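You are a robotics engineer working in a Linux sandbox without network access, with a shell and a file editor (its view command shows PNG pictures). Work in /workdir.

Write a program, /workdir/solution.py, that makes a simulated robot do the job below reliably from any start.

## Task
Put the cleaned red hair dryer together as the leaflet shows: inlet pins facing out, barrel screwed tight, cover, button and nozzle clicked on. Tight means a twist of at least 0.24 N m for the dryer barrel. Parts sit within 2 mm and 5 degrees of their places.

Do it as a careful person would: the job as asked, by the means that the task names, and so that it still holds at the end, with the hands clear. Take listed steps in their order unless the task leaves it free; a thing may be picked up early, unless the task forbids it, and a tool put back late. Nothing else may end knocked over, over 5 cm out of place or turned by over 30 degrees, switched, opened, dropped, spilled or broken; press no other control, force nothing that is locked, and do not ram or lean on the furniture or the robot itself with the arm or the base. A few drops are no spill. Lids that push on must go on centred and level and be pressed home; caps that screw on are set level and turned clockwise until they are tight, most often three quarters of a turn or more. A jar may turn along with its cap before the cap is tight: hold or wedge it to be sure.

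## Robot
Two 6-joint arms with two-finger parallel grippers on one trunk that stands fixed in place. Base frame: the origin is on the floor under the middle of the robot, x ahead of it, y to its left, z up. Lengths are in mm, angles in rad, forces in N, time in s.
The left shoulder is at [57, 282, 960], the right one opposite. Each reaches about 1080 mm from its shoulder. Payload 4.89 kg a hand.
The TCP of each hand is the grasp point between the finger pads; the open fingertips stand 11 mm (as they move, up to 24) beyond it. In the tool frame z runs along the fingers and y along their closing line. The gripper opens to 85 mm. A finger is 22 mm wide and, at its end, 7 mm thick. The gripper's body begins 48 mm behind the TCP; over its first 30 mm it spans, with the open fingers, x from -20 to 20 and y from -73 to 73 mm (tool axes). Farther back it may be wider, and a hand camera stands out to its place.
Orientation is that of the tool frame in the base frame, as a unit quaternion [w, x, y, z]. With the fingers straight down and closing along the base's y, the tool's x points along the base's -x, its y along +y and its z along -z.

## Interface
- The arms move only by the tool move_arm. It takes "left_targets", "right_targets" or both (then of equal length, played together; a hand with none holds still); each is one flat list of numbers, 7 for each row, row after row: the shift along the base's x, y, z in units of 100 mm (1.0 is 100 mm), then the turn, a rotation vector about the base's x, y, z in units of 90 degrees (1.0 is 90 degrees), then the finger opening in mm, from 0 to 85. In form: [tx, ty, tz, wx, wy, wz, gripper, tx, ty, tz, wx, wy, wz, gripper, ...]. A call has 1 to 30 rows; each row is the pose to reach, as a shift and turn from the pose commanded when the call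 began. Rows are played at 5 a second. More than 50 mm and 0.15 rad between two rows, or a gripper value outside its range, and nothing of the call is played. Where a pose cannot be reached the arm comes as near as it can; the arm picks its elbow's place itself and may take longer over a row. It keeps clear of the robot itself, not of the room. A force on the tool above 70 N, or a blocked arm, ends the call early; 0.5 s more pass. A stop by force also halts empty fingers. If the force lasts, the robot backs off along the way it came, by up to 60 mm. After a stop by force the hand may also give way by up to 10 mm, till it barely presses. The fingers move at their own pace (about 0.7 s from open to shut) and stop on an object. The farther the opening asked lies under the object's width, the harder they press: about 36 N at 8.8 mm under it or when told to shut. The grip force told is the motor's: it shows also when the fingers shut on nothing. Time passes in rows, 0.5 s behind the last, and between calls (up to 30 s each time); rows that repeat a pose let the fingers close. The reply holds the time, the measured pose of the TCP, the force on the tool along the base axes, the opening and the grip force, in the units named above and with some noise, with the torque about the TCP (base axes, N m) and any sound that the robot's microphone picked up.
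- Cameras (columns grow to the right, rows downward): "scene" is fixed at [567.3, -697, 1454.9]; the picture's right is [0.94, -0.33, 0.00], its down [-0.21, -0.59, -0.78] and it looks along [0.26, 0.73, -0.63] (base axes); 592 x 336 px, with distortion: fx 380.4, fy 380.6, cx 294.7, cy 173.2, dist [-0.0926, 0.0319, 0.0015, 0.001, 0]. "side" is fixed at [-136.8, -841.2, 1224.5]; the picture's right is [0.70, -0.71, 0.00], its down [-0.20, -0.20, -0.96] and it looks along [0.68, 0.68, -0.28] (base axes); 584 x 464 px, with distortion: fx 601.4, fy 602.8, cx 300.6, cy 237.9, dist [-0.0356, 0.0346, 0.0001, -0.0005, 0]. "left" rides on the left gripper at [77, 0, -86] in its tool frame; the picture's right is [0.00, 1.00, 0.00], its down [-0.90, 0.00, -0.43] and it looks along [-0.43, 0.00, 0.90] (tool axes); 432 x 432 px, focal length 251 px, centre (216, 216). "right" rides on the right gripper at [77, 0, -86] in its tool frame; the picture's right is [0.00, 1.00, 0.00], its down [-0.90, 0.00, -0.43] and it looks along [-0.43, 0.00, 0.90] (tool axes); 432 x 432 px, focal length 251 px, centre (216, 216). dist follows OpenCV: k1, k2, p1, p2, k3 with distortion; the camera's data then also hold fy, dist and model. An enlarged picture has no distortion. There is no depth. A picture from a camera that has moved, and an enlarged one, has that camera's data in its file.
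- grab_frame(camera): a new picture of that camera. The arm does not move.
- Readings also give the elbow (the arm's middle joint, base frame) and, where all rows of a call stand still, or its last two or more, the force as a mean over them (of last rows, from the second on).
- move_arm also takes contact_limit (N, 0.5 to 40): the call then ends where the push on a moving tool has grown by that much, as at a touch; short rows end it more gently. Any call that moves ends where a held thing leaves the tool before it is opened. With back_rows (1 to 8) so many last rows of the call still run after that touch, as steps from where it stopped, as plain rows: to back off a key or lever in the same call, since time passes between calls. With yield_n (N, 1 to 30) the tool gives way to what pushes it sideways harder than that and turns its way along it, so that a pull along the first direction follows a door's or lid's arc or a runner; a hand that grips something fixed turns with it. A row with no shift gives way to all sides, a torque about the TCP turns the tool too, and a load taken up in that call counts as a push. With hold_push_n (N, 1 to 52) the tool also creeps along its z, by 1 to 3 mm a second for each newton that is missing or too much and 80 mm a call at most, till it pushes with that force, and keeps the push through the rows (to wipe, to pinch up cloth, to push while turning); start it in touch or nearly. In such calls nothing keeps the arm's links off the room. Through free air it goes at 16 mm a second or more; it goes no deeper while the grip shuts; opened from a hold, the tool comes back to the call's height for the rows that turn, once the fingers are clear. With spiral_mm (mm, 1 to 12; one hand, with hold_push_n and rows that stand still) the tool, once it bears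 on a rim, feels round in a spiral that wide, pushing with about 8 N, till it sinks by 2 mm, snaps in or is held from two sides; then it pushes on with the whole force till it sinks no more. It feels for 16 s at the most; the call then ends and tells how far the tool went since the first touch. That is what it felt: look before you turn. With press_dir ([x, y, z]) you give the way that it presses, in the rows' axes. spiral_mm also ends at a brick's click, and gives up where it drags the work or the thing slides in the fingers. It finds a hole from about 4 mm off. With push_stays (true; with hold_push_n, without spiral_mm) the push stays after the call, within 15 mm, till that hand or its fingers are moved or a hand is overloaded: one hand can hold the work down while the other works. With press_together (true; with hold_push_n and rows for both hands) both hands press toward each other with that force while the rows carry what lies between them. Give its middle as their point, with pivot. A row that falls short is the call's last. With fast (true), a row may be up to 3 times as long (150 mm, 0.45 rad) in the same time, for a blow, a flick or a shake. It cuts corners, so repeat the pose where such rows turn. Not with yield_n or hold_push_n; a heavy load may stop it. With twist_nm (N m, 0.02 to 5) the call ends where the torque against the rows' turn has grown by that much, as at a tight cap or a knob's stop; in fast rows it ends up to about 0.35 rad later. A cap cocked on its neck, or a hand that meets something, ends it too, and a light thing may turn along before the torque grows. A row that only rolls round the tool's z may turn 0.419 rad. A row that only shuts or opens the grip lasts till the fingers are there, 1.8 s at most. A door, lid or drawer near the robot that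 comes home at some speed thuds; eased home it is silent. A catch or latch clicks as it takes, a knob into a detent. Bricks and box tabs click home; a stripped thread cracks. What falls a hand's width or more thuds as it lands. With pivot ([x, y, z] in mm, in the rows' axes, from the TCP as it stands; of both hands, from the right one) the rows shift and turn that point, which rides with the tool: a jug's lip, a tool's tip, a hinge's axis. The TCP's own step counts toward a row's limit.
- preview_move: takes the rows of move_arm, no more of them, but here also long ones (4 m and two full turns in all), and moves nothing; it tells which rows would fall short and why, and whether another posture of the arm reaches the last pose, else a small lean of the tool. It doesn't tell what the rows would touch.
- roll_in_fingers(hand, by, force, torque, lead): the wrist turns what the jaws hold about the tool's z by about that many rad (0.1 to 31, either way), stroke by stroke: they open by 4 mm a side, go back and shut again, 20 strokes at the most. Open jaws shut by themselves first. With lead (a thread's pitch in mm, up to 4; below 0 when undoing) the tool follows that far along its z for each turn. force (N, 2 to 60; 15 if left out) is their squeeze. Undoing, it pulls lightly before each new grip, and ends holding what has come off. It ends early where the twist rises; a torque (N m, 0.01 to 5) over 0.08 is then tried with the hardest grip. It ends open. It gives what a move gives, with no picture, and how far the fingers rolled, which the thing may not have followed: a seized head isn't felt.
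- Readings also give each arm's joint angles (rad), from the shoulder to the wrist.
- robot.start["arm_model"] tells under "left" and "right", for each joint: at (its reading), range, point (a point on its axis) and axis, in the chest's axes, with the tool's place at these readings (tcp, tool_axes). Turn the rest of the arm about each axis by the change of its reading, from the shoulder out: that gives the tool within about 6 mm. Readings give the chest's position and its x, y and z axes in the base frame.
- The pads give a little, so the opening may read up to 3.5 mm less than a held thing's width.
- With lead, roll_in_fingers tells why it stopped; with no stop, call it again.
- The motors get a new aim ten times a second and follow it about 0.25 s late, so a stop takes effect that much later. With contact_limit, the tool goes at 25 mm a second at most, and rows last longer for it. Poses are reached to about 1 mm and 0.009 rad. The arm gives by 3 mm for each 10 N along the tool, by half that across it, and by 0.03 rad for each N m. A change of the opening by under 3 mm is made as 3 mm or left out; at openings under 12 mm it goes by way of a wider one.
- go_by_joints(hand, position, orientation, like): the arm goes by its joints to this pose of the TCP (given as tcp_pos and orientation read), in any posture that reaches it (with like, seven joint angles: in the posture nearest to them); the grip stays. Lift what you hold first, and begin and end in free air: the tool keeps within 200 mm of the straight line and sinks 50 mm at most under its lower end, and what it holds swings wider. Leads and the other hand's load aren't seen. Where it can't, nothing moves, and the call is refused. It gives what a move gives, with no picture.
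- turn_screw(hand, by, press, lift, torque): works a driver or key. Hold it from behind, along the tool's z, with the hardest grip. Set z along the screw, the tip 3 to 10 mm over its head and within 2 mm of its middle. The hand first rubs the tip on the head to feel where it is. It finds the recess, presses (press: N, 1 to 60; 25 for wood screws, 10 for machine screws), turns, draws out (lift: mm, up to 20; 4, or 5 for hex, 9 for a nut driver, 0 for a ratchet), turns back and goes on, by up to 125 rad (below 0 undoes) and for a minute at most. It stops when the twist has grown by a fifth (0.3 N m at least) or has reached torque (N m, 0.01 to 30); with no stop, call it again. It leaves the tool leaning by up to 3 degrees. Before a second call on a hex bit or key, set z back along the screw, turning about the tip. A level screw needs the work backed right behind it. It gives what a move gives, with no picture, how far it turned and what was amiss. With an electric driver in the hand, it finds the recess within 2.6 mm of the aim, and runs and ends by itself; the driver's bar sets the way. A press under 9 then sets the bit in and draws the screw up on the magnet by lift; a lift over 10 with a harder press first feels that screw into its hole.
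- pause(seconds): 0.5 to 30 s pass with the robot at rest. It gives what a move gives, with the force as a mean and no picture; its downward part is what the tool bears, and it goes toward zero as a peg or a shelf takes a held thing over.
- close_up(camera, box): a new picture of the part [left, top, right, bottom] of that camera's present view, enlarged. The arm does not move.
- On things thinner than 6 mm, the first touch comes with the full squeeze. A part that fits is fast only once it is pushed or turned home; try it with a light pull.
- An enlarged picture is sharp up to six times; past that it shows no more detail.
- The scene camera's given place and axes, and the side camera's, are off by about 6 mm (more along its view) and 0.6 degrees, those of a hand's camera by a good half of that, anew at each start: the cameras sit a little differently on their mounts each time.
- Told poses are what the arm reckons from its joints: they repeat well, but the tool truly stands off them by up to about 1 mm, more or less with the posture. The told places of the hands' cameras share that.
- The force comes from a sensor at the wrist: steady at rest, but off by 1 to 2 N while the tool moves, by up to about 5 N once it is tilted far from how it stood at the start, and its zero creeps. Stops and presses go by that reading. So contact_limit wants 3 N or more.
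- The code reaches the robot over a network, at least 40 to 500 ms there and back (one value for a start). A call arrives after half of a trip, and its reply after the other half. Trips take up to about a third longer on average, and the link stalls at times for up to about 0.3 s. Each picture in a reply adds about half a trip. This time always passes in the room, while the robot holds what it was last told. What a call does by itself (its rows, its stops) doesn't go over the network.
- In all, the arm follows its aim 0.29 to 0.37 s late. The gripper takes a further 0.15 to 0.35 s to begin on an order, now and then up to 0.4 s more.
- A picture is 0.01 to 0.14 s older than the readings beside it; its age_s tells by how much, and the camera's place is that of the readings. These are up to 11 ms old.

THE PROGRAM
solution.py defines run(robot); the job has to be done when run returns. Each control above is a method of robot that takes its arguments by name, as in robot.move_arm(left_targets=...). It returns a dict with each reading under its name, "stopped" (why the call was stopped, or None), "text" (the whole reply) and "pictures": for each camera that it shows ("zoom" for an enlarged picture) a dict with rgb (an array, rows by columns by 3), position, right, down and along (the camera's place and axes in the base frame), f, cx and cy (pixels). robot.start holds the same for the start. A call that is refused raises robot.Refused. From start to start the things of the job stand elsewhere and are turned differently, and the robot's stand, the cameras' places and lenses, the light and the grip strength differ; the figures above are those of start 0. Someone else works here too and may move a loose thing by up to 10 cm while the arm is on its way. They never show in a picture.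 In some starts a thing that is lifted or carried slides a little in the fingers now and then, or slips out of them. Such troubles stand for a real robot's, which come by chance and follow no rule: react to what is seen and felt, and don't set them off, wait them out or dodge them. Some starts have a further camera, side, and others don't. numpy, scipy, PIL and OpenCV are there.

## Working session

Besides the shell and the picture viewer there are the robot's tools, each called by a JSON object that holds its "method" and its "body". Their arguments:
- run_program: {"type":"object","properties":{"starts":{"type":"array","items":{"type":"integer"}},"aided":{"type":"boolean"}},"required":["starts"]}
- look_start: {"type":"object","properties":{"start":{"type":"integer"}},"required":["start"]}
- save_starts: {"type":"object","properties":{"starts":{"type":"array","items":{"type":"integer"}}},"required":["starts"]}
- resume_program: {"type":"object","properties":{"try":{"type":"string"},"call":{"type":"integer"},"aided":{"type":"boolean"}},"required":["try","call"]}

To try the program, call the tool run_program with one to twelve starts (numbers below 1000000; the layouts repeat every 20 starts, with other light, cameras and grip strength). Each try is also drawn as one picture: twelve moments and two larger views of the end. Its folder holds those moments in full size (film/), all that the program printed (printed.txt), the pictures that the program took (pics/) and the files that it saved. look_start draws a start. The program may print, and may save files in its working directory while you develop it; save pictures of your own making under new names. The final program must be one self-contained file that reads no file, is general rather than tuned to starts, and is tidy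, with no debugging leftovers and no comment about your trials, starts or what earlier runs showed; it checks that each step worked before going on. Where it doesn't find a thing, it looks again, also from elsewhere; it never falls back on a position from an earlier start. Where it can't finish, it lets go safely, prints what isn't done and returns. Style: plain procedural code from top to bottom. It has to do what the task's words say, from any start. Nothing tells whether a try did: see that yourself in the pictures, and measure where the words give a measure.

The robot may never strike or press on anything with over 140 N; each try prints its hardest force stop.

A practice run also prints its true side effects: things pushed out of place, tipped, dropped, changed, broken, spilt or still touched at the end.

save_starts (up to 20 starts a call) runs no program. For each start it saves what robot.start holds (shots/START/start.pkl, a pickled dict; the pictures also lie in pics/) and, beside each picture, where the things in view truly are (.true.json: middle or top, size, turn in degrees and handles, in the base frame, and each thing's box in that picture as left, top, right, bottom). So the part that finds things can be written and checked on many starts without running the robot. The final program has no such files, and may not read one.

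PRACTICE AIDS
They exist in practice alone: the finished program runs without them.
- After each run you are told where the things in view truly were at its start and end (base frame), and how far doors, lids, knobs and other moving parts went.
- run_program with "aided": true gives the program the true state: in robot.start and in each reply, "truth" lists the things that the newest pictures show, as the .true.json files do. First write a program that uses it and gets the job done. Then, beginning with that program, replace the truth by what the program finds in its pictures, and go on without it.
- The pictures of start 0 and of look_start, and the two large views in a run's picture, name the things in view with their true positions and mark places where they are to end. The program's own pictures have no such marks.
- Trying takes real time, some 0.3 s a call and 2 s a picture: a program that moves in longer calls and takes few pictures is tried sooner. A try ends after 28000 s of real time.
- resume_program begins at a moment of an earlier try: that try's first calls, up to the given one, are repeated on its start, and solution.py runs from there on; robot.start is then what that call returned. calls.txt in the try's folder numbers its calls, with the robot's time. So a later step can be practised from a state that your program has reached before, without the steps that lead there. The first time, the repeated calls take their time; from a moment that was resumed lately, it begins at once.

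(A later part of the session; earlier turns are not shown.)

{"method": "run_program", "body": {"starts": [280,283,289,292], "aided": true}}

```text
start 280: the program ran to its end; ended at 1329 s after 664 calls; force stops 0; side effects: none; picture: runs/030_start280/film.png
truly, at the start (base frame, mm): lint filter middle [691.0, 144.0, 747.0], turned 92.0 degrees; hair guard middle [809.0, 409.0, 757.0], turned 178.0 degrees; fan wheel middle [981.0, 462.0, 757.0], turned -42.0 degrees; dryer motor middle [905.0, 330.0, 770.0], turned -90.0 degrees; heater coil middle [883.0, 234.0, 785.0], turned -38.0 degrees; heat sleeve middle [918.0, 162.0, 787.0], turned -173.0 degrees; front grille middle [905.0, -12.0, 762.0], turned -90.0 degrees; heat switch middle [709.0, -111.0, 758.0], turned 39.0 degrees; fan switch middle [854.0, -57.0, 770.0], turned 0.0 degrees; cord inlet middle [850.0, -152.0, 765.0], turned 100.0 degrees; dryer barrel middle [913.0, 80.0, 803.0], turned -90.0 degrees; dryer nozzle middle [913.0, -103.0, 785.0], turned -90.0 degrees; handle cover middle [863.0, -263.0, 755.0], turned 26.0 degrees; cool button middle [697.0, -252.0, 746.0], turned 98.0 degrees; dryer housing middle [790.0, 111.0, 781.0], turned -90.0 degrees
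truly, at the end (base frame, mm): lint filter middle [679.0, 85.0, 747.0], turned 90.0 degrees; hair guard middle [791.0, 425.0, 757.0], turned -84.0 degrees; fan wheel middle [981.0, 462.0, 757.0], turned -42.0 degrees; dryer motor middle [903.0, 353.0, 770.0], turned -108.0 degrees; heater coil middle [683.0, 381.0, 773.0], turned -140.0 degrees; heat sleeve middle [918.0, 162.0, 787.0], turned -173.0 degrees; front grille middle [905.0, -12.0, 762.0], turned -90.0 degrees; heat switch middle [683.0, -39.0, 758.0], turned 160.0 degrees; fan switch middle [854.0, -57.0, 770.0], turned 0.0 degrees; cord inlet middle [850.0, -152.0, 765.0], turned 100.0 degrees; dryer barrel middle [913.0, 80.0, 803.0], turned -90.0 degrees; dryer nozzle middle [875.0, 249.0, 785.0], turned -180.0 degrees; handle cover middle [713.0, 269.0, 759.0], turned 0.0 degrees; cool button middle [697.0, -252.0, 746.0], turned 98.0 degrees; dryer housing middle [790.0, 112.0, 781.0], turned -90.0 degrees; dryer board middle [845.0, 125.0, 759.0], turned -90.0 degrees
cover:over ok 0
filter:over ok 0
motor:side ok 1
coil:side ok 1
heatswitch:on ok 1
guard:beside ok 0
nozzle:side ok 1

start 283: the program ran to its end; ended at 4110 s after 1760 calls; force stops 0; side effects: none; picture: runs/030_start283/film.png
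truly, at the start (base frame, mm): lint filter middle [749.0, 198.0, 759.0], turned -93.0 degrees; hair guard middle [786.0, 370.0, 757.0], turned 105.0 degrees; fan wheel middle [881.0, 365.0, 762.0], turned 5.0 degrees; dryer motor middle [883.0, 227.0, 770.0], turned 89.0 degrees; heater coil middle [843.0, 152.0, 785.0], turned 71.0 degrees; heat sleeve middle [902.0, 96.0, 787.0], turned -90.0 degrees; front grille middle [905.0, -112.0, 762.0], turned -90.0 degrees; heat switch middle [888.0, -174.0, 770.0], turned 160.0 degrees; fan switch middle [812.0, -204.0, 770.0], turned -76.0 degrees; cord inlet middle [811.0, -351.0, 753.0], turned -76.0 degrees; dryer barrel middle [913.0, -20.0, 803.0], turned -90.0 degrees; dryer nozzle middle [1035.0, -282.0, 762.0], turned -78.0 degrees; handle cover middle [681.0, -241.0, 749.0], turned -112.0 degrees; cool button middle [868.0, -278.0, 758.0], turned 138.0 degrees; yellow t-shirt middle [853.0, -535.0, 775.0], its own corners (two of the hem, then the upper outer ends) [[773.0, -529.0, 742.0], [852.0, -510.0, 741.0], [870.0, -634.0, 741.0], [793.0, -462.0, 743.0]], the middle of its top edge [946.0, -587.0, 742.0], 18% lying open; dryer housing middle [790.0, 11.0, 781.0], turned -90.0 degrees
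truly, at the end (base frame, mm): lint filter middle [680.0, -21.0, 760.0], turned -107.0 degrees; hair guard middle [680.0, -19.0, 745.0], turned 80.0 degrees; fan wheel middle [783.0, 321.0, 762.0], turned 1.0 degrees; dryer motor middle [883.0, 227.0, 770.0], turned 89.0 degrees; heater coil middle [843.0, 152.0, 785.0], turned 71.0 degrees; heat sleeve middle [676.0, 109.0, 775.0], turned 36.0 degrees; front grille middle [905.0, -112.0, 762.0], turned -90.0 degrees; heat switch middle [888.0, -174.0, 770.0], turned 160.0 degrees; fan switch middle [812.0, -204.0, 770.0], turned -76.0 degrees; cord inlet middle [675.0, 289.0, 753.0], turned 0.0 degrees; dryer barrel middle [913.0, -20.0, 803.0], turned -90.0 degrees; dryer nozzle middle [1035.0, -282.0, 762.0], turned -78.0 degrees; handle cover middle [292.0, 6.0, 7.0], turned -106.0 degrees; cool button middle [679.0, -5.0, 749.0], turned 98.0 degrees; yellow t-shirt middle [853.0, -535.0, 775.0], its own corners (two of the hem, then the upper outer ends) [[773.0, -529.0, 742.0], [852.0, -510.0, 741.0], [870.0, -634.0, 741.0], [793.0, -462.0, 743.0]], the middle of its top edge [946.0, -587.0, 742.0], 18% lying open
guard:over ok 0
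wheel:over ok 0
sleeve:side ok 1
inlet:on ok 1
cover:side failed 6 X is not where it was; X is not to be seen
something is in the way of the lint filter
something is in the way of the lint filter
button:beside failed 6 something is in way of lint ; X is not where it was; X is not to be seen
grille:on not upset: the front grille is not where it was

start 289: the program ran to its end; ended at 1606 s after 803 calls; force stops 0; side effects: none; picture: runs/030_start289/film.png
truly, at the start (base frame, mm): lint filter middle [790.0, 195.0, 759.0], turned -90.0 degrees; hair guard middle [798.0, 364.0, 757.0], turned 94.0 degrees; fan wheel middle [961.0, 405.0, 750.0], turned -119.0 degrees; dryer motor middle [905.0, 230.0, 770.0], turned -90.0 degrees; heater coil middle [953.0, 101.0, 785.0], turned -1.0 degrees; heat sleeve middle [880.0, 65.0, 787.0], turned 153.0 degrees; front grille middle [905.0, -112.0, 762.0], turned -90.0 degrees; heat switch middle [1007.0, -250.0, 758.0], turned 65.0 degrees; fan switch middle [951.0, -244.0, 770.0], turned -76.0 degrees; cord inlet middle [774.0, -310.0, 765.0], turned -55.0 degrees; dryer barrel middle [913.0, -20.0, 803.0], turned -90.0 degrees; dryer nozzle middle [864.0, -372.0, 773.0], turned 2.0 degrees; handle cover middle [664.0, -185.0, 749.0], turned 157.0 degrees; cool button middle [720.0, -273.0, 746.0], turned 33.0 degrees; dryer housing middle [790.0, 11.0, 781.0], turned -90.0 degrees
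truly, at the end (base frame, mm): lint filter middle [791.0, 212.0, 759.0], turned -80.0 degrees; hair guard middle [798.0, 364.0, 757.0], turned 94.0 degrees; fan wheel middle [867.0, 152.0, 762.0], turned -50.0 degrees; dryer motor middle [891.0, 276.0, 770.0], turned -72.0 degrees; heater coil middle [683.0, -104.0, 773.0], turned 120.0 degrees; heat sleeve middle [655.0, 60.0, 775.0], turned 133.0 degrees; front grille middle [682.0, 145.0, 750.0], turned -90.0 degrees; heat switch middle [1007.0, -250.0, 758.0], turned 65.0 degrees; fan switch middle [683.0, -20.0, 758.0], turned -20.0 degrees; cord inlet middle [774.0, -310.0, 765.0], turned -55.0 degrees; dryer barrel middle [684.0, 264.0, 791.0], turned 109.0 degrees; dryer nozzle middle [864.0, -372.0, 773.0], turned 2.0 degrees; handle cover middle [664.0, -185.0, 749.0], turned 157.0 degrees; cool button middle [720.0, -273.0, 746.0], turned 33.0 degrees; dryer housing middle [790.0, 11.0, 781.0], turned -90.0 degrees; dryer board middle [845.0, 25.0, 759.0], turned -90.0 degrees
grille:over ok 0
motor:over ok 1
fanswitch:over ok 2 X is no longer under fingers
barrel:side ok 2 right arm was stopped: stopp
filter:beside ok 0
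wheel:on ok 0
coil:beside ok 3

start 292: the program ran to its end; ended at 2177 s after 1127 calls; force stops 0; side effects: none; picture: runs/030_start292/film.png
truly, at the start (base frame, mm): lint filter middle [742.0, 296.0, 759.0], turned -24.0 degrees; hair guard middle [767.0, 400.0, 757.0], turned -178.0 degrees; fan wheel middle [875.0, 436.0, 762.0], turned -157.0 degrees; dryer motor middle [932.0, 296.0, 770.0], turned -20.0 degrees; heater coil middle [830.0, 311.0, 785.0], turned -144.0 degrees; heat sleeve middle [685.0, 95.0, 775.0], turned -158.0 degrees; front grille middle [906.0, -33.0, 762.0], turned -164.0 degrees; heat switch middle [670.0, -121.0, 758.0], turned -149.0 degrees; fan switch middle [976.0, -252.0, 758.0], turned -82.0 degrees; cord inlet middle [694.0, -239.0, 753.0], turned 82.0 degrees; dryer barrel middle [882.0, 64.0, 784.0], turned -121.0 degrees; dryer nozzle middle [1002.0, -185.0, 773.0], turned -163.0 degrees; handle cover middle [810.0, -269.0, 757.0], turned -82.0 degrees; cool button middle [864.0, -192.0, 758.0], turned 156.0 degrees; dryer housing middle [790.0, 111.0, 781.0], turned -90.0 degrees; dryer board middle [845.0, 125.0, 759.0], turned -90.0 degrees
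truly, at the end (base frame, mm): lint filter middle [742.0, 296.0, 759.0], turned -24.0 degrees; hair guard middle [676.0, 205.0, 745.0], turned -139.0 degrees; fan wheel middle [875.0, 436.0, 762.0], turned -157.0 degrees; dryer motor middle [684.0, 401.0, 759.0], turned -33.0 degrees; heater coil middle [830.0, 311.0, 785.0], turned -144.0 degrees; heat sleeve middle [679.0, 84.0, 775.0], turned 64.0 degrees; front grille middle [906.0, -33.0, 762.0], turned -164.0 degrees; heat switch middle [670.0, -121.0, 758.0], turned -149.0 degrees; fan switch middle [976.0, -252.0, 758.0], turned -82.0 degrees; cord inlet middle [887.0, 233.0, 765.0], turned 0.0 degrees; dryer barrel middle [891.0, 59.0, 784.0], turned -56.0 degrees; dryer nozzle middle [787.0, 389.0, 785.0], turned 1.0 degrees; handle cover middle [640.0, -57.0, 749.0], turned -160.0 degrees; cool button middle [794.0, 122.0, 771.0], turned -150.0 degrees; dryer housing middle [790.0, 111.0, 781.0], turned -90.0 degrees; dryer board middle [845.0, 125.0, 759.0], turned -90.0 degrees
button:on failed 6 fingers have no way to take
cover:on ok 1
guard:on ok 3 X is not where it was
motor:beside ok 2
inlet:beside ok 0
sleeve:on ok 1
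nozzle:beside ok 2
```

```bash
cd /workdir; ls runs | tail -30; wc -l src/*.py
```

```text
024_start233
024_start239
025_start244
025_start248
025_start249
025_start252
025_start254
025_start256
025_start257
025_start258
026_start256
027_start260
027_start264
027_start267
027_start269
027_start272
027_start276
027_start277
027_start279
028_start280
028_start283
028_start285
028_start289
028_start292
028_start299
029_start289
030_start280
030_start283
030_start289
030_start292
   89 src/00_head.py
   82 src/10_mesh.py
  194 src/20_parts.py
  142 src/30_vision.py
  110 src/40_arm.py
  163 src/50_world.py
  306 src/55_search.py
  173 src/60_motion.py
  222 src/70_plan.py
  159 src/75_look.py
  298 src/80_handle.py
   99 src/90_main.py
 2037 total
```

```bash
cd /workdir; cat src/00_head.py src/20_parts.py src/50_world.py
```

```text
"""Assembles the red hair dryer in the order of its leaflet.

Parts are found in the hand cameras by matching small edge models, stood upright where they lie or are out of
reach, measured again in the fingers, fitted by feel and checked by eye. Lengths are in mm, angles in degrees.
"""
from functools import lru_cache
from itertools import product

import cv2
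import numpy as np
from scipy.spatial import cKDTree
from scipy.spatial.transform import Rotation

HANDS = ("left", "right")
X, Y, Z = np.eye(3)


# ---------------------------------------------------------------- poses (4 x 4 matrices)

def unit(v):
    v = np.asarray(v, float)
    return v / (np.linalg.norm(v, axis=-1, keepdims=True) + 1e-12)


def shift(x=0.0, y=0.0, z=0.0):
    pose = np.eye(4)
    pose[:3, 3] = x, y, z
    return pose


def spin(rotvec):
    """A turn about the origin, given as a rotation vector in rad."""
    pose = np.eye(4)
    pose[:3, :3] = cv2.Rodrigues(np.asarray(rotvec, float))[0]
    return pose


def turn(axis, degrees):
    return spin(unit(axis) * np.radians(degrees))


def about(point, motion):
    """The same motion with its centre moved to the point."""
    return shift(*point) @ motion @ shift(*-np.asarray(point, float))


def placed(pose, point):
    pose = pose.copy()
    pose[:3, 3] = point
    return pose


def inv(pose):
    return np.linalg.inv(pose)


def apply(pose, points):
    return np.asarray(points) @ pose[:3, :3].T + pose[:3, 3]


def rotvec_between(start, end):
    return Rotation.from_matrix(end[:3, :3] @ start[:3, :3].T).as_rotvec()


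def angle(a, b):
    return np.degrees(np.arccos(np.clip(unit(a) @ unit(b), -1, 1)))


def heading(v):
    return np.degrees(np.arctan2(v[1], v[0]))


def align(a, b):
    """The shortest turn that takes direction a to direction b."""
    axis = np.cross(unit(a), unit(b))
    if np.linalg.norm(axis) < 1e-6:
        axis = np.cross(a, X if abs(unit(a)[0]) < 0.9 else Y)
    return turn(axis, angle(a, b))


def levelled(pose):
    """The pose with its small tilt taken out."""
    return about(pose[:3, 3], align(pose[:3, 2], Z)) @ pose


def between(start, end, share):
    pose = spin(rotvec_between(start, end) * share) @ start
    return placed(pose, start[:3, 3] + share * (end[:3, 3] - start[:3, 3]))


# ---------------------------------------------------------------- the dryer's parts, each upright on its own origin

BOARD_HALF, BOARD_MIDDLE, BOARD_THICKNESS = np.array([350.0, 115.0]), np.array([50.0, 55.0]), 12.0
LEAFLET_LEAN = 30.0


def housing_shape():
    walls = [block("red", (33, 164), ys, (10, 30)) for ys in ((-18, -15.5), (15.5, 18))]
    ribs = [block("black", xs, (-14.5, 14.5), (12, 29.4)) for xs in ((65.3, 66.3), (93.6, 98), (125.6, 132.2))]
    posts = [block("red", (160.6, 163.6), ys, (12, 30)) for ys in ((-14.5, -9.2), (9.2, 14.5))]
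    return shape(tube("red", 31.6, 37, 0, 48), tube("black", 31.6, 33.6, 48, 58),
                 lathe("red", [(3, 2), (3, 44), (1.1, 47), (0, 47)], n=16), lathe("grey", [(32, 3), (0, 3)]),
                 block("red", (36, 164), (-15.5, 15.5), (9.5, 12)), *walls, *ribs, *posts)


def board_shape():
    """The board's outline and the blocks of the nest on it, in the frame of the housing that they hold."""
    outline = np.array([(*(BOARD_MIDDLE + BOARD_HALF * corner), 0) for corner in ((-1, -1), (1, -1), (1, 1), (-1, 1))])
    round_body = [moved(turn(Z, a), block("tan", (38, 52), (-12, 12), (0, 26))) for a in (60, 180, 300)]
    by_handle = [block("tan", (121, 145), ys, (0, 26)) for ys in ((-25, -19), (19, 25))]
    foot = mark(outline - BOARD_THICKNESS * Z, np.array([-Y, X, Y, -X]))
    return shape(mark(outline), foot, *round_body, *by_handle)


def leaflet_shape():
    """The lowest row of the leaflet's pictures, as it leans back toward its x."""
    frames = [mark(np.array([(0, y, 8), (0, y + 80.6, 8), (0, y + 80.6, 95), (0, y, 95)]), -X)
              for y in np.arange(-201.5, 200, 161.2)]
    return shape(*[moved(turn(Y, LEAFLET_LEAN), solid) for solid in [block("paper", (0, 1), (-210, 210), (0, 95)), *frames]],
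                 spacing=5)


def switch_shape(colour):
    return shape(block(colour, (-12, 12), (-14, 14), (0, 26), 1.2),
                 lathe(colour, [(5.5, 26), (5.5, 35), (4.2, 37), (0, 37)], n=24))


def pins_shape():
    return shape(*[moved(shift(13, y, 13) @ turn(Y, 90), mark(circle(1.85, 0, n=8))) for y in (-4.4, 4.4)])


def button_shape():
    return shape(lathe("white", [(0, 8), (3.6, 8), (3.6, 0), (7, 0), (7, 10.8), (5.8, 12), (0, 12)], n=24),
                 mark(circle(6.9, 11, n=24)))


def cover_shape():
    def section(x, outer, inner):
        half = [(outer[0], 0), outer, (-outer[0], outer[1]), (-outer[0], 0)]
        return [(x, y, z) for y, z in half + [(-inner[0], 0), (-inner[0], inner[1]), inner, (inner[0], 0)]]

    walls, end = ((18, 11), (15.5, 9)), ((16.7, 10), (16.7, 10))
    channel = loft("red", [section(-62, *end), section(-62, *walls), section(62, *walls), section(62, *end)])
    holes = [mark(circle(6.4, z, x, 0, 24), normal) for x in (-22, 10) for z, normal in ((11, Z), (9, -Z))]
    return shape(channel, block("red", (-61.9, -59), (-15.5, 15.5), (0, 9)), *holes,
                 tube("white", 0, 2.75, 11, 18.5, -45.7, 0, 16))


def guard_shape():
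    rings = [tube("grey", r - 1, r + 1, 1.5, 1.6) for r in (11.9, 16.4, 20.9, 25.4, 29.3)]
    return shape(tube("grey", 3.5, 7.5, 0, 10.8, n=24), *rings)


def fan_shape():
    blade = block("white", (7, 28), (-8, 8), (-0.4, 0.4))
    blades = [moved(turn(Z, k * 360 / 7) @ shift(z=5.2) @ turn(X, 37.5), blade) for k in range(7)]
    return shape(tube("white", 3.5, 7.5, 0, 20.5, n=24), *blades)


def motor_shape():
    return shape(lathe("black", [(0, 0), (31, 0), (31, 5.5), (33.4, 5.5), (33.4, 7.6), (0, 7.6)]),
                 lathe("grey", [(14.1, 7.6), (14.1, 34), (12, 36.8), (0, 36.8)]),
                 mark(circle(10.4, 36.8)), *[mark(circle(r, 7.6)) for r in (26.4, 22.1, 18.1)])


def coil_shape():
    fins = [moved(turn(Z, a), block("tan", (-18.7, 18.7), (-0.7, 0.7), (33.5, 66))) for a in (0, 60, 120)]
    return shape(tube("grey", 0, 19, 0, 33.5), tube("tan", 17, 18.6, 37, 59.5), *fins)


def barrel_shape():
    outside = [(34, 0), (37, 0), (37, 15), (27, 40), (26.9, 90), (24.7, 90), (24.7, 102), (23.1, 102)]
    bands = [mark(circle(37.1, z), unit(circle(1, 0))) for z in (3.2, 11)]
    return shape(lathe("red", outside + [(23.1, 40), (34, 12), (34, 0), (37, 0)]), *bands)


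def grille_shape():
    profile = [(0, 0), (22.5, 0), (22.5, 6), (24.7, 6), (24.7, 7.6), (7, 7.6), (7, 17), (5.6, 19), (2.8, 19.9), (0, 20)]
    return shape(lathe("grey", profile), *[mark(circle(r, 7.6)) for r in (19.6, 16.2, 13.9, 11.7)])


def nozzle_shape():
    unit_ring = circle(1, 0)
    oval = np.sign(unit_ring) * np.abs(unit_ring) ** 0.4
    outer, inner = oval * (33, 6.6, 0) + 66 * Z, oval * (31.4, 5, 0) + 66 * Z
    mouth = [circle(25.2, 0), circle(28.2, 0)]
    return shape(loft("black", mouth + [circle(28.2, 27.5), outer, inner, circle(25.2, 27.5)] + mouth))


def pinch(anchor, width, depths, fitting=(), axis=Y):
    """A place to hold a part: the fingers close along the axis, with their tips some depth beyond the anchor.

    The fitting depths are those at which, held from above, it can be put into its seat.
    """
    return dict(anchor=np.array(anchor, float), width=width, depths=depths, fitting=fitting, axis=axis)


def part(model, seat, top, pinches, base="housing", folds=0, repeat=0, lying=(), alike=(), sign=None, stops=(),
         joint="loose", snug=0.0, drop=0.0):
    """Describes a part.

    seat: its place in the housing's frame, which has x along the handle; base is the part that centres it there.
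    top: the point that is touched or pressed once it is in, and the opening of the fingers for that.
    folds: in how many ways it fits its seat in a full turn about its axis; 0 if in any.
    repeat: the turn about its axis after which it looks the same; 0 if it always does.
    lying: the turns that take it from upright to its other ways of resting.
    alike: the turns after which it looks nearly the same.
    sign: a small feature on one face, the turns that nothing else tells apart, and the contrast that proves it.
    stops: the tilts at which it may be let go when it can't be stood upright at once.
    joint: how it is made fast: loose, push, click or screw.
    snug: how far over its seat it begins to resist.
    drop: how far over its seat it is let go.
    """
    return dict(model=model, seat=shift(*seat), top=top, pinches=pinches, base=base, folds=folds, repeat=repeat,
                rests=[np.eye(4), *lying], alike=[np.eye(4), *alike], sign=sign, stops=stops, joint=joint, snug=snug,
                drop=drop)


def turns_about(height, *turns):
    return [about(height * Z, turn(axis, degrees)) for axis, degrees in turns]


def switch(colour, x):
    return part(switch_shape(colour), (x, 0, 12), ((0, 0, 26), 15),
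                [pinch((0, 0, 13), 28, (4, 0, -4), [-6]), pinch((0, 0, 13), 24, (4, 0, -4), axis=X)],
                folds=2, repeat=180, lying=[turn(Y, 90), turn(X, 90)], stops=[90],
                alike=[about(13 * Z, align(Z, up) @ turn(Z, yaw)) for up in (X, -X, Y, -Y, Z, -Z) for yaw in (0, 90)])


def disc_part(model, seat, hub, rim, overturned, **more):
    """A flat round part with a hub; hub and rim are (height, width), overturned is its tilt with the hub down."""
    pinches = [pinch((0, 0, hub[0]), hub[1], (4.5, 3, 1.5), (4.5, 3)), pinch((0, 0, rim[0]), rim[1], (5, 3, 1.5))]
    return part(model, (0, 0, seat), ((0, 0, model["corners"][:, 2].max()), 10.5 * (seat < 50)), pinches,
                lying=[turn(Y, overturned), turn(Y, 180)], stops=(40, 55, 66), **more)


PARTS = {
    "cord inlet": part(shape(block("black", (-13, 13), (-14, 14), (0, 26), 1.2)), (146.4, 0, 12), ((0, 0, 26), 0),
                       [pinch((0, 0, 13), 28, (4, 0, -4), [-6]), pinch((0, 0, 13), 26, (4, 0, -4), [-6], X),
                        pinch((0, 0, 13), 26, (4, 0, -4), axis=Z)],
                       folds=1, repeat=180, lying=[turn(X, 90)], alike=turns_about(13, (Z, 90), (X, 90)),
                       sign=(pins_shape(), turns_about(13, (Y, 0), (Z, 180), (Y, 90), (Y, -90)), 0.13), stops=[90]),
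    "fan switch": switch("blue", 111.8),
    "heat switch": switch("yellow", 80),
    "handle cover": part(cover_shape(), (102, 0, 30), ((32, 0, 11.7), 0),
                         [pinch((x, 0, 7), 36, (4.5, 3, 1.5, 0, -2), (4.5, 3, 1.5) * (abs(x) < 30))
                          for x in (0, -20, 20, -48, 48)],
                         folds=1, repeat=360, lying=[turn(X, 90), turn(X, -90), turn(Y, -176)],
                         alike=turns_about(5.5, (Z, 180), (X, 180), (Y, 180)),
                         stops=(30, 45, 60), joint="click", snug=2.4),
    "cool button": part(button_shape(), (56.5, 0, 41.9), ((0, 0, 12), 0),
                        [pinch((0, 0, 7.5), 14, (4.5, 2), (4.5, 2.5)), pinch((0, 0, 4.5), 14, [2]),
                         pinch((6, 0, 7.5), 14, [2.5]), pinch((-6, 0, 7.5), 14, [2.5]),
                         pinch((0, 0, 6), 12, [3], axis=Z)], "handle cover",
                        alike=turns_about(6, *[(axis, 90) for axis in circle(1, 0, n=12)]),
                        sign=(shape(mark(circle(3.6, 0, n=24), -Z)), turns_about(6, (Y, 0), (Y, 180)), 0.07),
                        lying=[turn(Y, 90)], stops=(20, 120), joint="click", snug=1.5),
    "lint filter": disc_part(shape(tube("green", 7.5, 30.3, 0, 4.4), tube("white", 3.5, 7.5, 0, 14.4, n=24)), 4.4,
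                             (11, 15), (2.2, 60.6), 156, joint="push", snug=34, drop=7),
    "hair guard": disc_part(guard_shape(), 19, (8, 15), (1, 60.6), 158,
                            alike=[shift(*step) for step in np.vstack([circle(2.2, 0, n=8), 2 * Z, -2 * Z])]
                            + turns_about(1.55, (X, 180))),
    "fan wheel": disc_part(fan_shape(), 30, (17, 15), (5, 56), 153, repeat=360 / 7),
    "dryer motor": part(motor_shape(), (0, 0, 52.5), ((0, 0, 36.2), 0),
                        [pinch((0, 0, 27), 28.2, (12, 8, 4), (12, 8)), pinch((0, 0, 5), 66.8, (8, 4))],
                        lying=[turn(Y, 125), turn(Y, 180)], stops=(25, 40, 125)),
    "heater coil": part(coil_shape(), (0, 0, 60), ((0, 0, 66), 0), [pinch((0, 0, 28), 38, (8, 4), [4])], "dryer motor",
                        repeat=60, lying=[turn(Y, 90)], stops=[90]),
    "heat sleeve": part(shape(tube("tan", 20.2, 21.8, 0, 70)), (0, 0, 60), ((0, 0, 70), 36),
                        [pinch((0, 0, 50), 43.6, (10, 6), [6])], "heater coil", lying=[turn(Y, 90)]),
    "dryer barrel": part(barrel_shape(), (0, 0, 48), ((0, 0, 102), 42),
                         [pinch((0, 0, 72), 54, (14, 8), [8]), pinch((0, 0, 58), 54, [14])],
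                         lying=[turn(Y, 98), turn(Y, 90), turn(Y, 180)], stops=[98], joint="screw", snug=6.4, drop=6.4),
    "front grille": disc_part(grille_shape(), 144, (14, 14), (5, 49.4), 148, base="dryer barrel"),
    "dryer nozzle": part(nozzle_shape(), (0, 0, 138), ((0, 0, 66), 8),
                         [pinch((0, 0, 20), 56.4, (8, 4), (8, 4), turn(Z, a)[:3, 1]) for a in (0, 20, -20, 40, -40)]
                         + [pinch((0, 0, 14), 56.4, (8, 4), axis=X), pinch((0, 0, 58), 66, (14, 8), axis=X)],
                         "dryer barrel", folds=2, repeat=180, lying=[turn(X, 90), turn(X, 120), turn(Y, 95)],
                         stops=(20, 90), joint="click", snug=10),
}
MODELS = {name: p["model"] for name, p in PARTS.items()}
MODELS.update(housing=housing_shape(), board=board_shape(), leaflet=leaflet_shape(),
              sheet=shape(moved(turn(Y, LEAFLET_LEAN), block("paper", (0, 3), (-212, 212), (-6, 297))), spacing=20))

# ---------------------------------------------------------------- what stands where, and ways that keep clear of it

WHERE = {}  # the poses of the board, the housing and each part that has been found and is not in a hand
ASSEMBLED = ["housing"]
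HELD = {}  # for a hand that holds a part: its name, and its pose in the tool's frame
CELL, GRID_ORIGIN, GRID_SIZE = 2.0, np.array([150.0, -900.0]), (600, 900)
ROOM = dict(table=740.0, fixed=np.full(GRID_SIZE, 860.0, np.float32))  # heights of all but the dryer's parts
MARGINS = (2, 4, 7, 12, 20)
TO_WALL, TO_TABLE_EDGE = 210.0, 140.0  # the room that is used beyond the board's left end, and in front of it


def loose_parts():
    return [name for name in WHERE if name in PARTS and name not in ASSEMBLED]


def skin_of(name, pose=None):
    return apply(WHERE[name] if pose is None else pose, MODELS[name]["skin"])


def middle_of(name, pose=None):
    corners = MODELS[name]["corners"]
    return apply(WHERE[name] if pose is None else pose, (corners.min(0) + corners.max(0)) / 2)


def cells(points):
    index = ((points[..., :2] - GRID_ORIGIN) / CELL).astype(int)
    return np.clip(index[..., 0], 0, GRID_SIZE[0] - 1), np.clip(index[..., 1], 0, GRID_SIZE[1] - 1)


def grid_points():
    i, j = np.indices(GRID_SIZE)
    return np.stack([GRID_ORIGIN[0] + (i + 0.5) * CELL, GRID_ORIGIN[1] + (j + 0.5) * CELL, np.zeros(GRID_SIZE)], -1)


def disc(radius):
    n = int(round(radius / CELL))
    return cv2.getStructuringElement(cv2.MORPH_ELLIPSE, (2 * n + 1, 2 * n + 1))


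def board_distance(points):
    """How far the points lie beyond the board's ends and its long sides; negative on the board."""
    return np.abs(apply(inv(WHERE["board"]), points)[..., :2] - BOARD_MIDDLE) - BOARD_HALF


def ground(points, grown=0.0):
    """The height of the board or the table under the points."""
    return ROOM["table"] + BOARD_THICKNESS * (board_distance(points).max(-1) < grown)


def settled(model, pose, grown=0.0):
    """The pose raised or lowered till the model rests on the board or the table."""
    points = apply(pose, np.concatenate([model["corners"], model["skin"][::6]]))
    return shift(z=np.max(ground(points, grown) - points[:, 2])) @ pose


def off_ground(model, pose):
    """How far the model floats, or is sunk if below 0, allowing for doubt about where the board ends."""
    low, high = (settled(model, pose, grown)[2, 3] for grown in (-4, 4))
    return pose[2, 3] - np.clip(pose[2, 3], low, high)


def over_housing(points, grown=5.0):
    x, y, _ = apply(inv(WHERE["housing"]), points).T
    return (np.hypot(x, y) < 37 + grown) | ((0 < x) & (x < 164 + grown) & (np.abs(y) < 18 + grown))


def height_map(without=()):
    """The height of everything but the named parts, for each cell of the table."""
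    heights = ROOM["fixed"].copy()
    for name, pose in WHERE.items():
        if name not in without:
            points = apply(pose, np.concatenate([MODELS[name]["skin"], MODELS[name]["points"]]))
            np.maximum.at(heights, cells(points), points[:, 2].astype(np.float32))
    return cv2.morphologyEx(heights, cv2.MORPH_CLOSE, np.ones((3, 3)))


def relief(without=()):
    """The height map, widened by each margin and by the arm's radius."""
    heights = height_map(without)
    maps = {margin: cv2.dilate(heights, disc(margin)) for margin in MARGINS}
    passing = cv2.dilate(maps[20], disc(34))
    return {"passing arm": passing, "arm": cv2.dilate(passing, disc(12)) + 6, **maps}


def over_loose_parts(maps):
    """The height maps filled up to the tallest loose part, since that may have been moved anywhere."""
    top = max([skin_of(name)[:, 2].max() for name in loose_parts()], default=0.0)
    return {key: np.maximum(heights, np.float32(top - 8)) for key, heights in maps.items()}


def margin_of(points, maps):
    """The widest margin that all the points keep, sideways, from things as high as they are; 0 if none."""
    at = cells(points)
    return next((m for m in MARGINS[::-1] if np.all(points[:, 2] > maps[m][at])), 0)


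def clearance(hand, tool, opening, maps, load=None, height=0.0):
    """The margin that the hand and its load keep in this pose; 0 if they would touch, or the arm can't get there."""
    arm = posture(hand, tool)
    if arm is None or np.any(arm["joints"][:, 2] - 76 < maps["arm"][cells(arm["joints"])]):
        return 0
    cloud, keep = gripper_cloud(round(opening))
    points = apply(tool, cloud) - np.outer(keep + height, Z)
    if load is not None:
        points = np.concatenate([points, apply(tool @ load[1], MODELS[load[0]]["skin"][::8]) + (2.5 - height) * Z])
    return margin_of(points, maps)


def leaning(tool):
    """Splits an orientation into a lean of the fingers from straight down, and a heading before that."""
    lean = align(-Z, tool[:3, 2])
    return rotvec_between(np.eye(4), lean), heading(-(inv(lean) @ tool)[:3, 0])


def sweep(hand, start, end, step=28.0, angle_step=7.0):
    """Poses from start to end along a straight line, rolling the way round that the wrist allows."""
    (lean0, yaw0), (lean1, yaw1) = leaning(start), leaning(end)
    yaws = []
    for pose, yaw in ((start, yaw0), (end, yaw1)):
        middle = heading(pose[:3, 3] - shoulder(hand)) + 10 * side(hand)
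        arm = posture(hand, pose)
        near = middle + arm["roll"] if arm else middle
        yaws.append(near + (yaw - near + 180) % 360 - 180)
    way = end[:3, 3] - start[:3, 3]
    amount = np.hypot(yaws[1] - yaws[0], np.degrees(np.linalg.norm(lean1 - lean0)))
    amount = max(amount, np.degrees(np.linalg.norm(rotvec_between(start, end))))
    count = int(max(np.linalg.norm(way) / step, amount * 1.15 / angle_step)) + 1
    return [placed(spin(lean0 + s * (lean1 - lean0)) @ turn(Z, yaws[0] + s * (yaws[1] - yaws[0])) @ DOWN,
                   start[:3, 3] + s * way) for s in np.arange(1, count + 1) / count]


def raised(hand, tool, height):
    """The pose with its TCP lifted to that height, drawn in toward the shoulder if the arm's reach needs it."""
    inward = unit((shoulder(hand) - tool[:3, 3]) * (1, 1, 0))
    lifted = shift(z=max(0.0, height - tool[2, 3])) @ tool
    options = [shift(*inward * d) @ lifted for d in range(0, 160, 6)]
    return next((pose for pose in options if posture(hand, pose)), lifted)


def find_way(hand, start, goal, openings, maps, load=None):
    """Poses that go up, across as low as keeps well clear, and down to the goal; or None.

    The fingers have the first of the openings on the way up, and the second on the way down.
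    """
    maps = dict(maps, arm=maps["passing arm"])
    high, lowest = over_loose_parts(maps), min(start[2, 3], goal[2, 3])
    best, best_margin = None, 0
    for height in [lowest] + [h for h in ROOM["table"] + np.arange(90, 400, 20) if h > lowest]:
        up, over = raised(hand, start, height), raised(hand, goal, height)
        across = sweep(hand, up, over)
        if any(clearance(hand, pose, opening, high, load, 16) < 12
               for pose, opening in product(across[::-1] + [up], {*openings, sum(openings) / 2})):
            continue
        margins = [max(1, clearance(hand, pose, openings[0], maps, load)) for pose in sweep(hand, start, up, 12)[1:]]
        margins += [clearance(hand, pose, openings[1], maps, load) for pose in sweep(hand, over, goal, 12)[:-1]]
        if min(margins + [4]) > best_margin:
            rise = [] if np.allclose(start, up) else sweep(hand, start, up, 20)
            descent = [] if np.allclose(goal, over) else sweep(hand, over, goal, 12)
            best, best_margin = (rise, across, descent), min(margins + [4])
        if best_margin == 4:
            break
    return best
```

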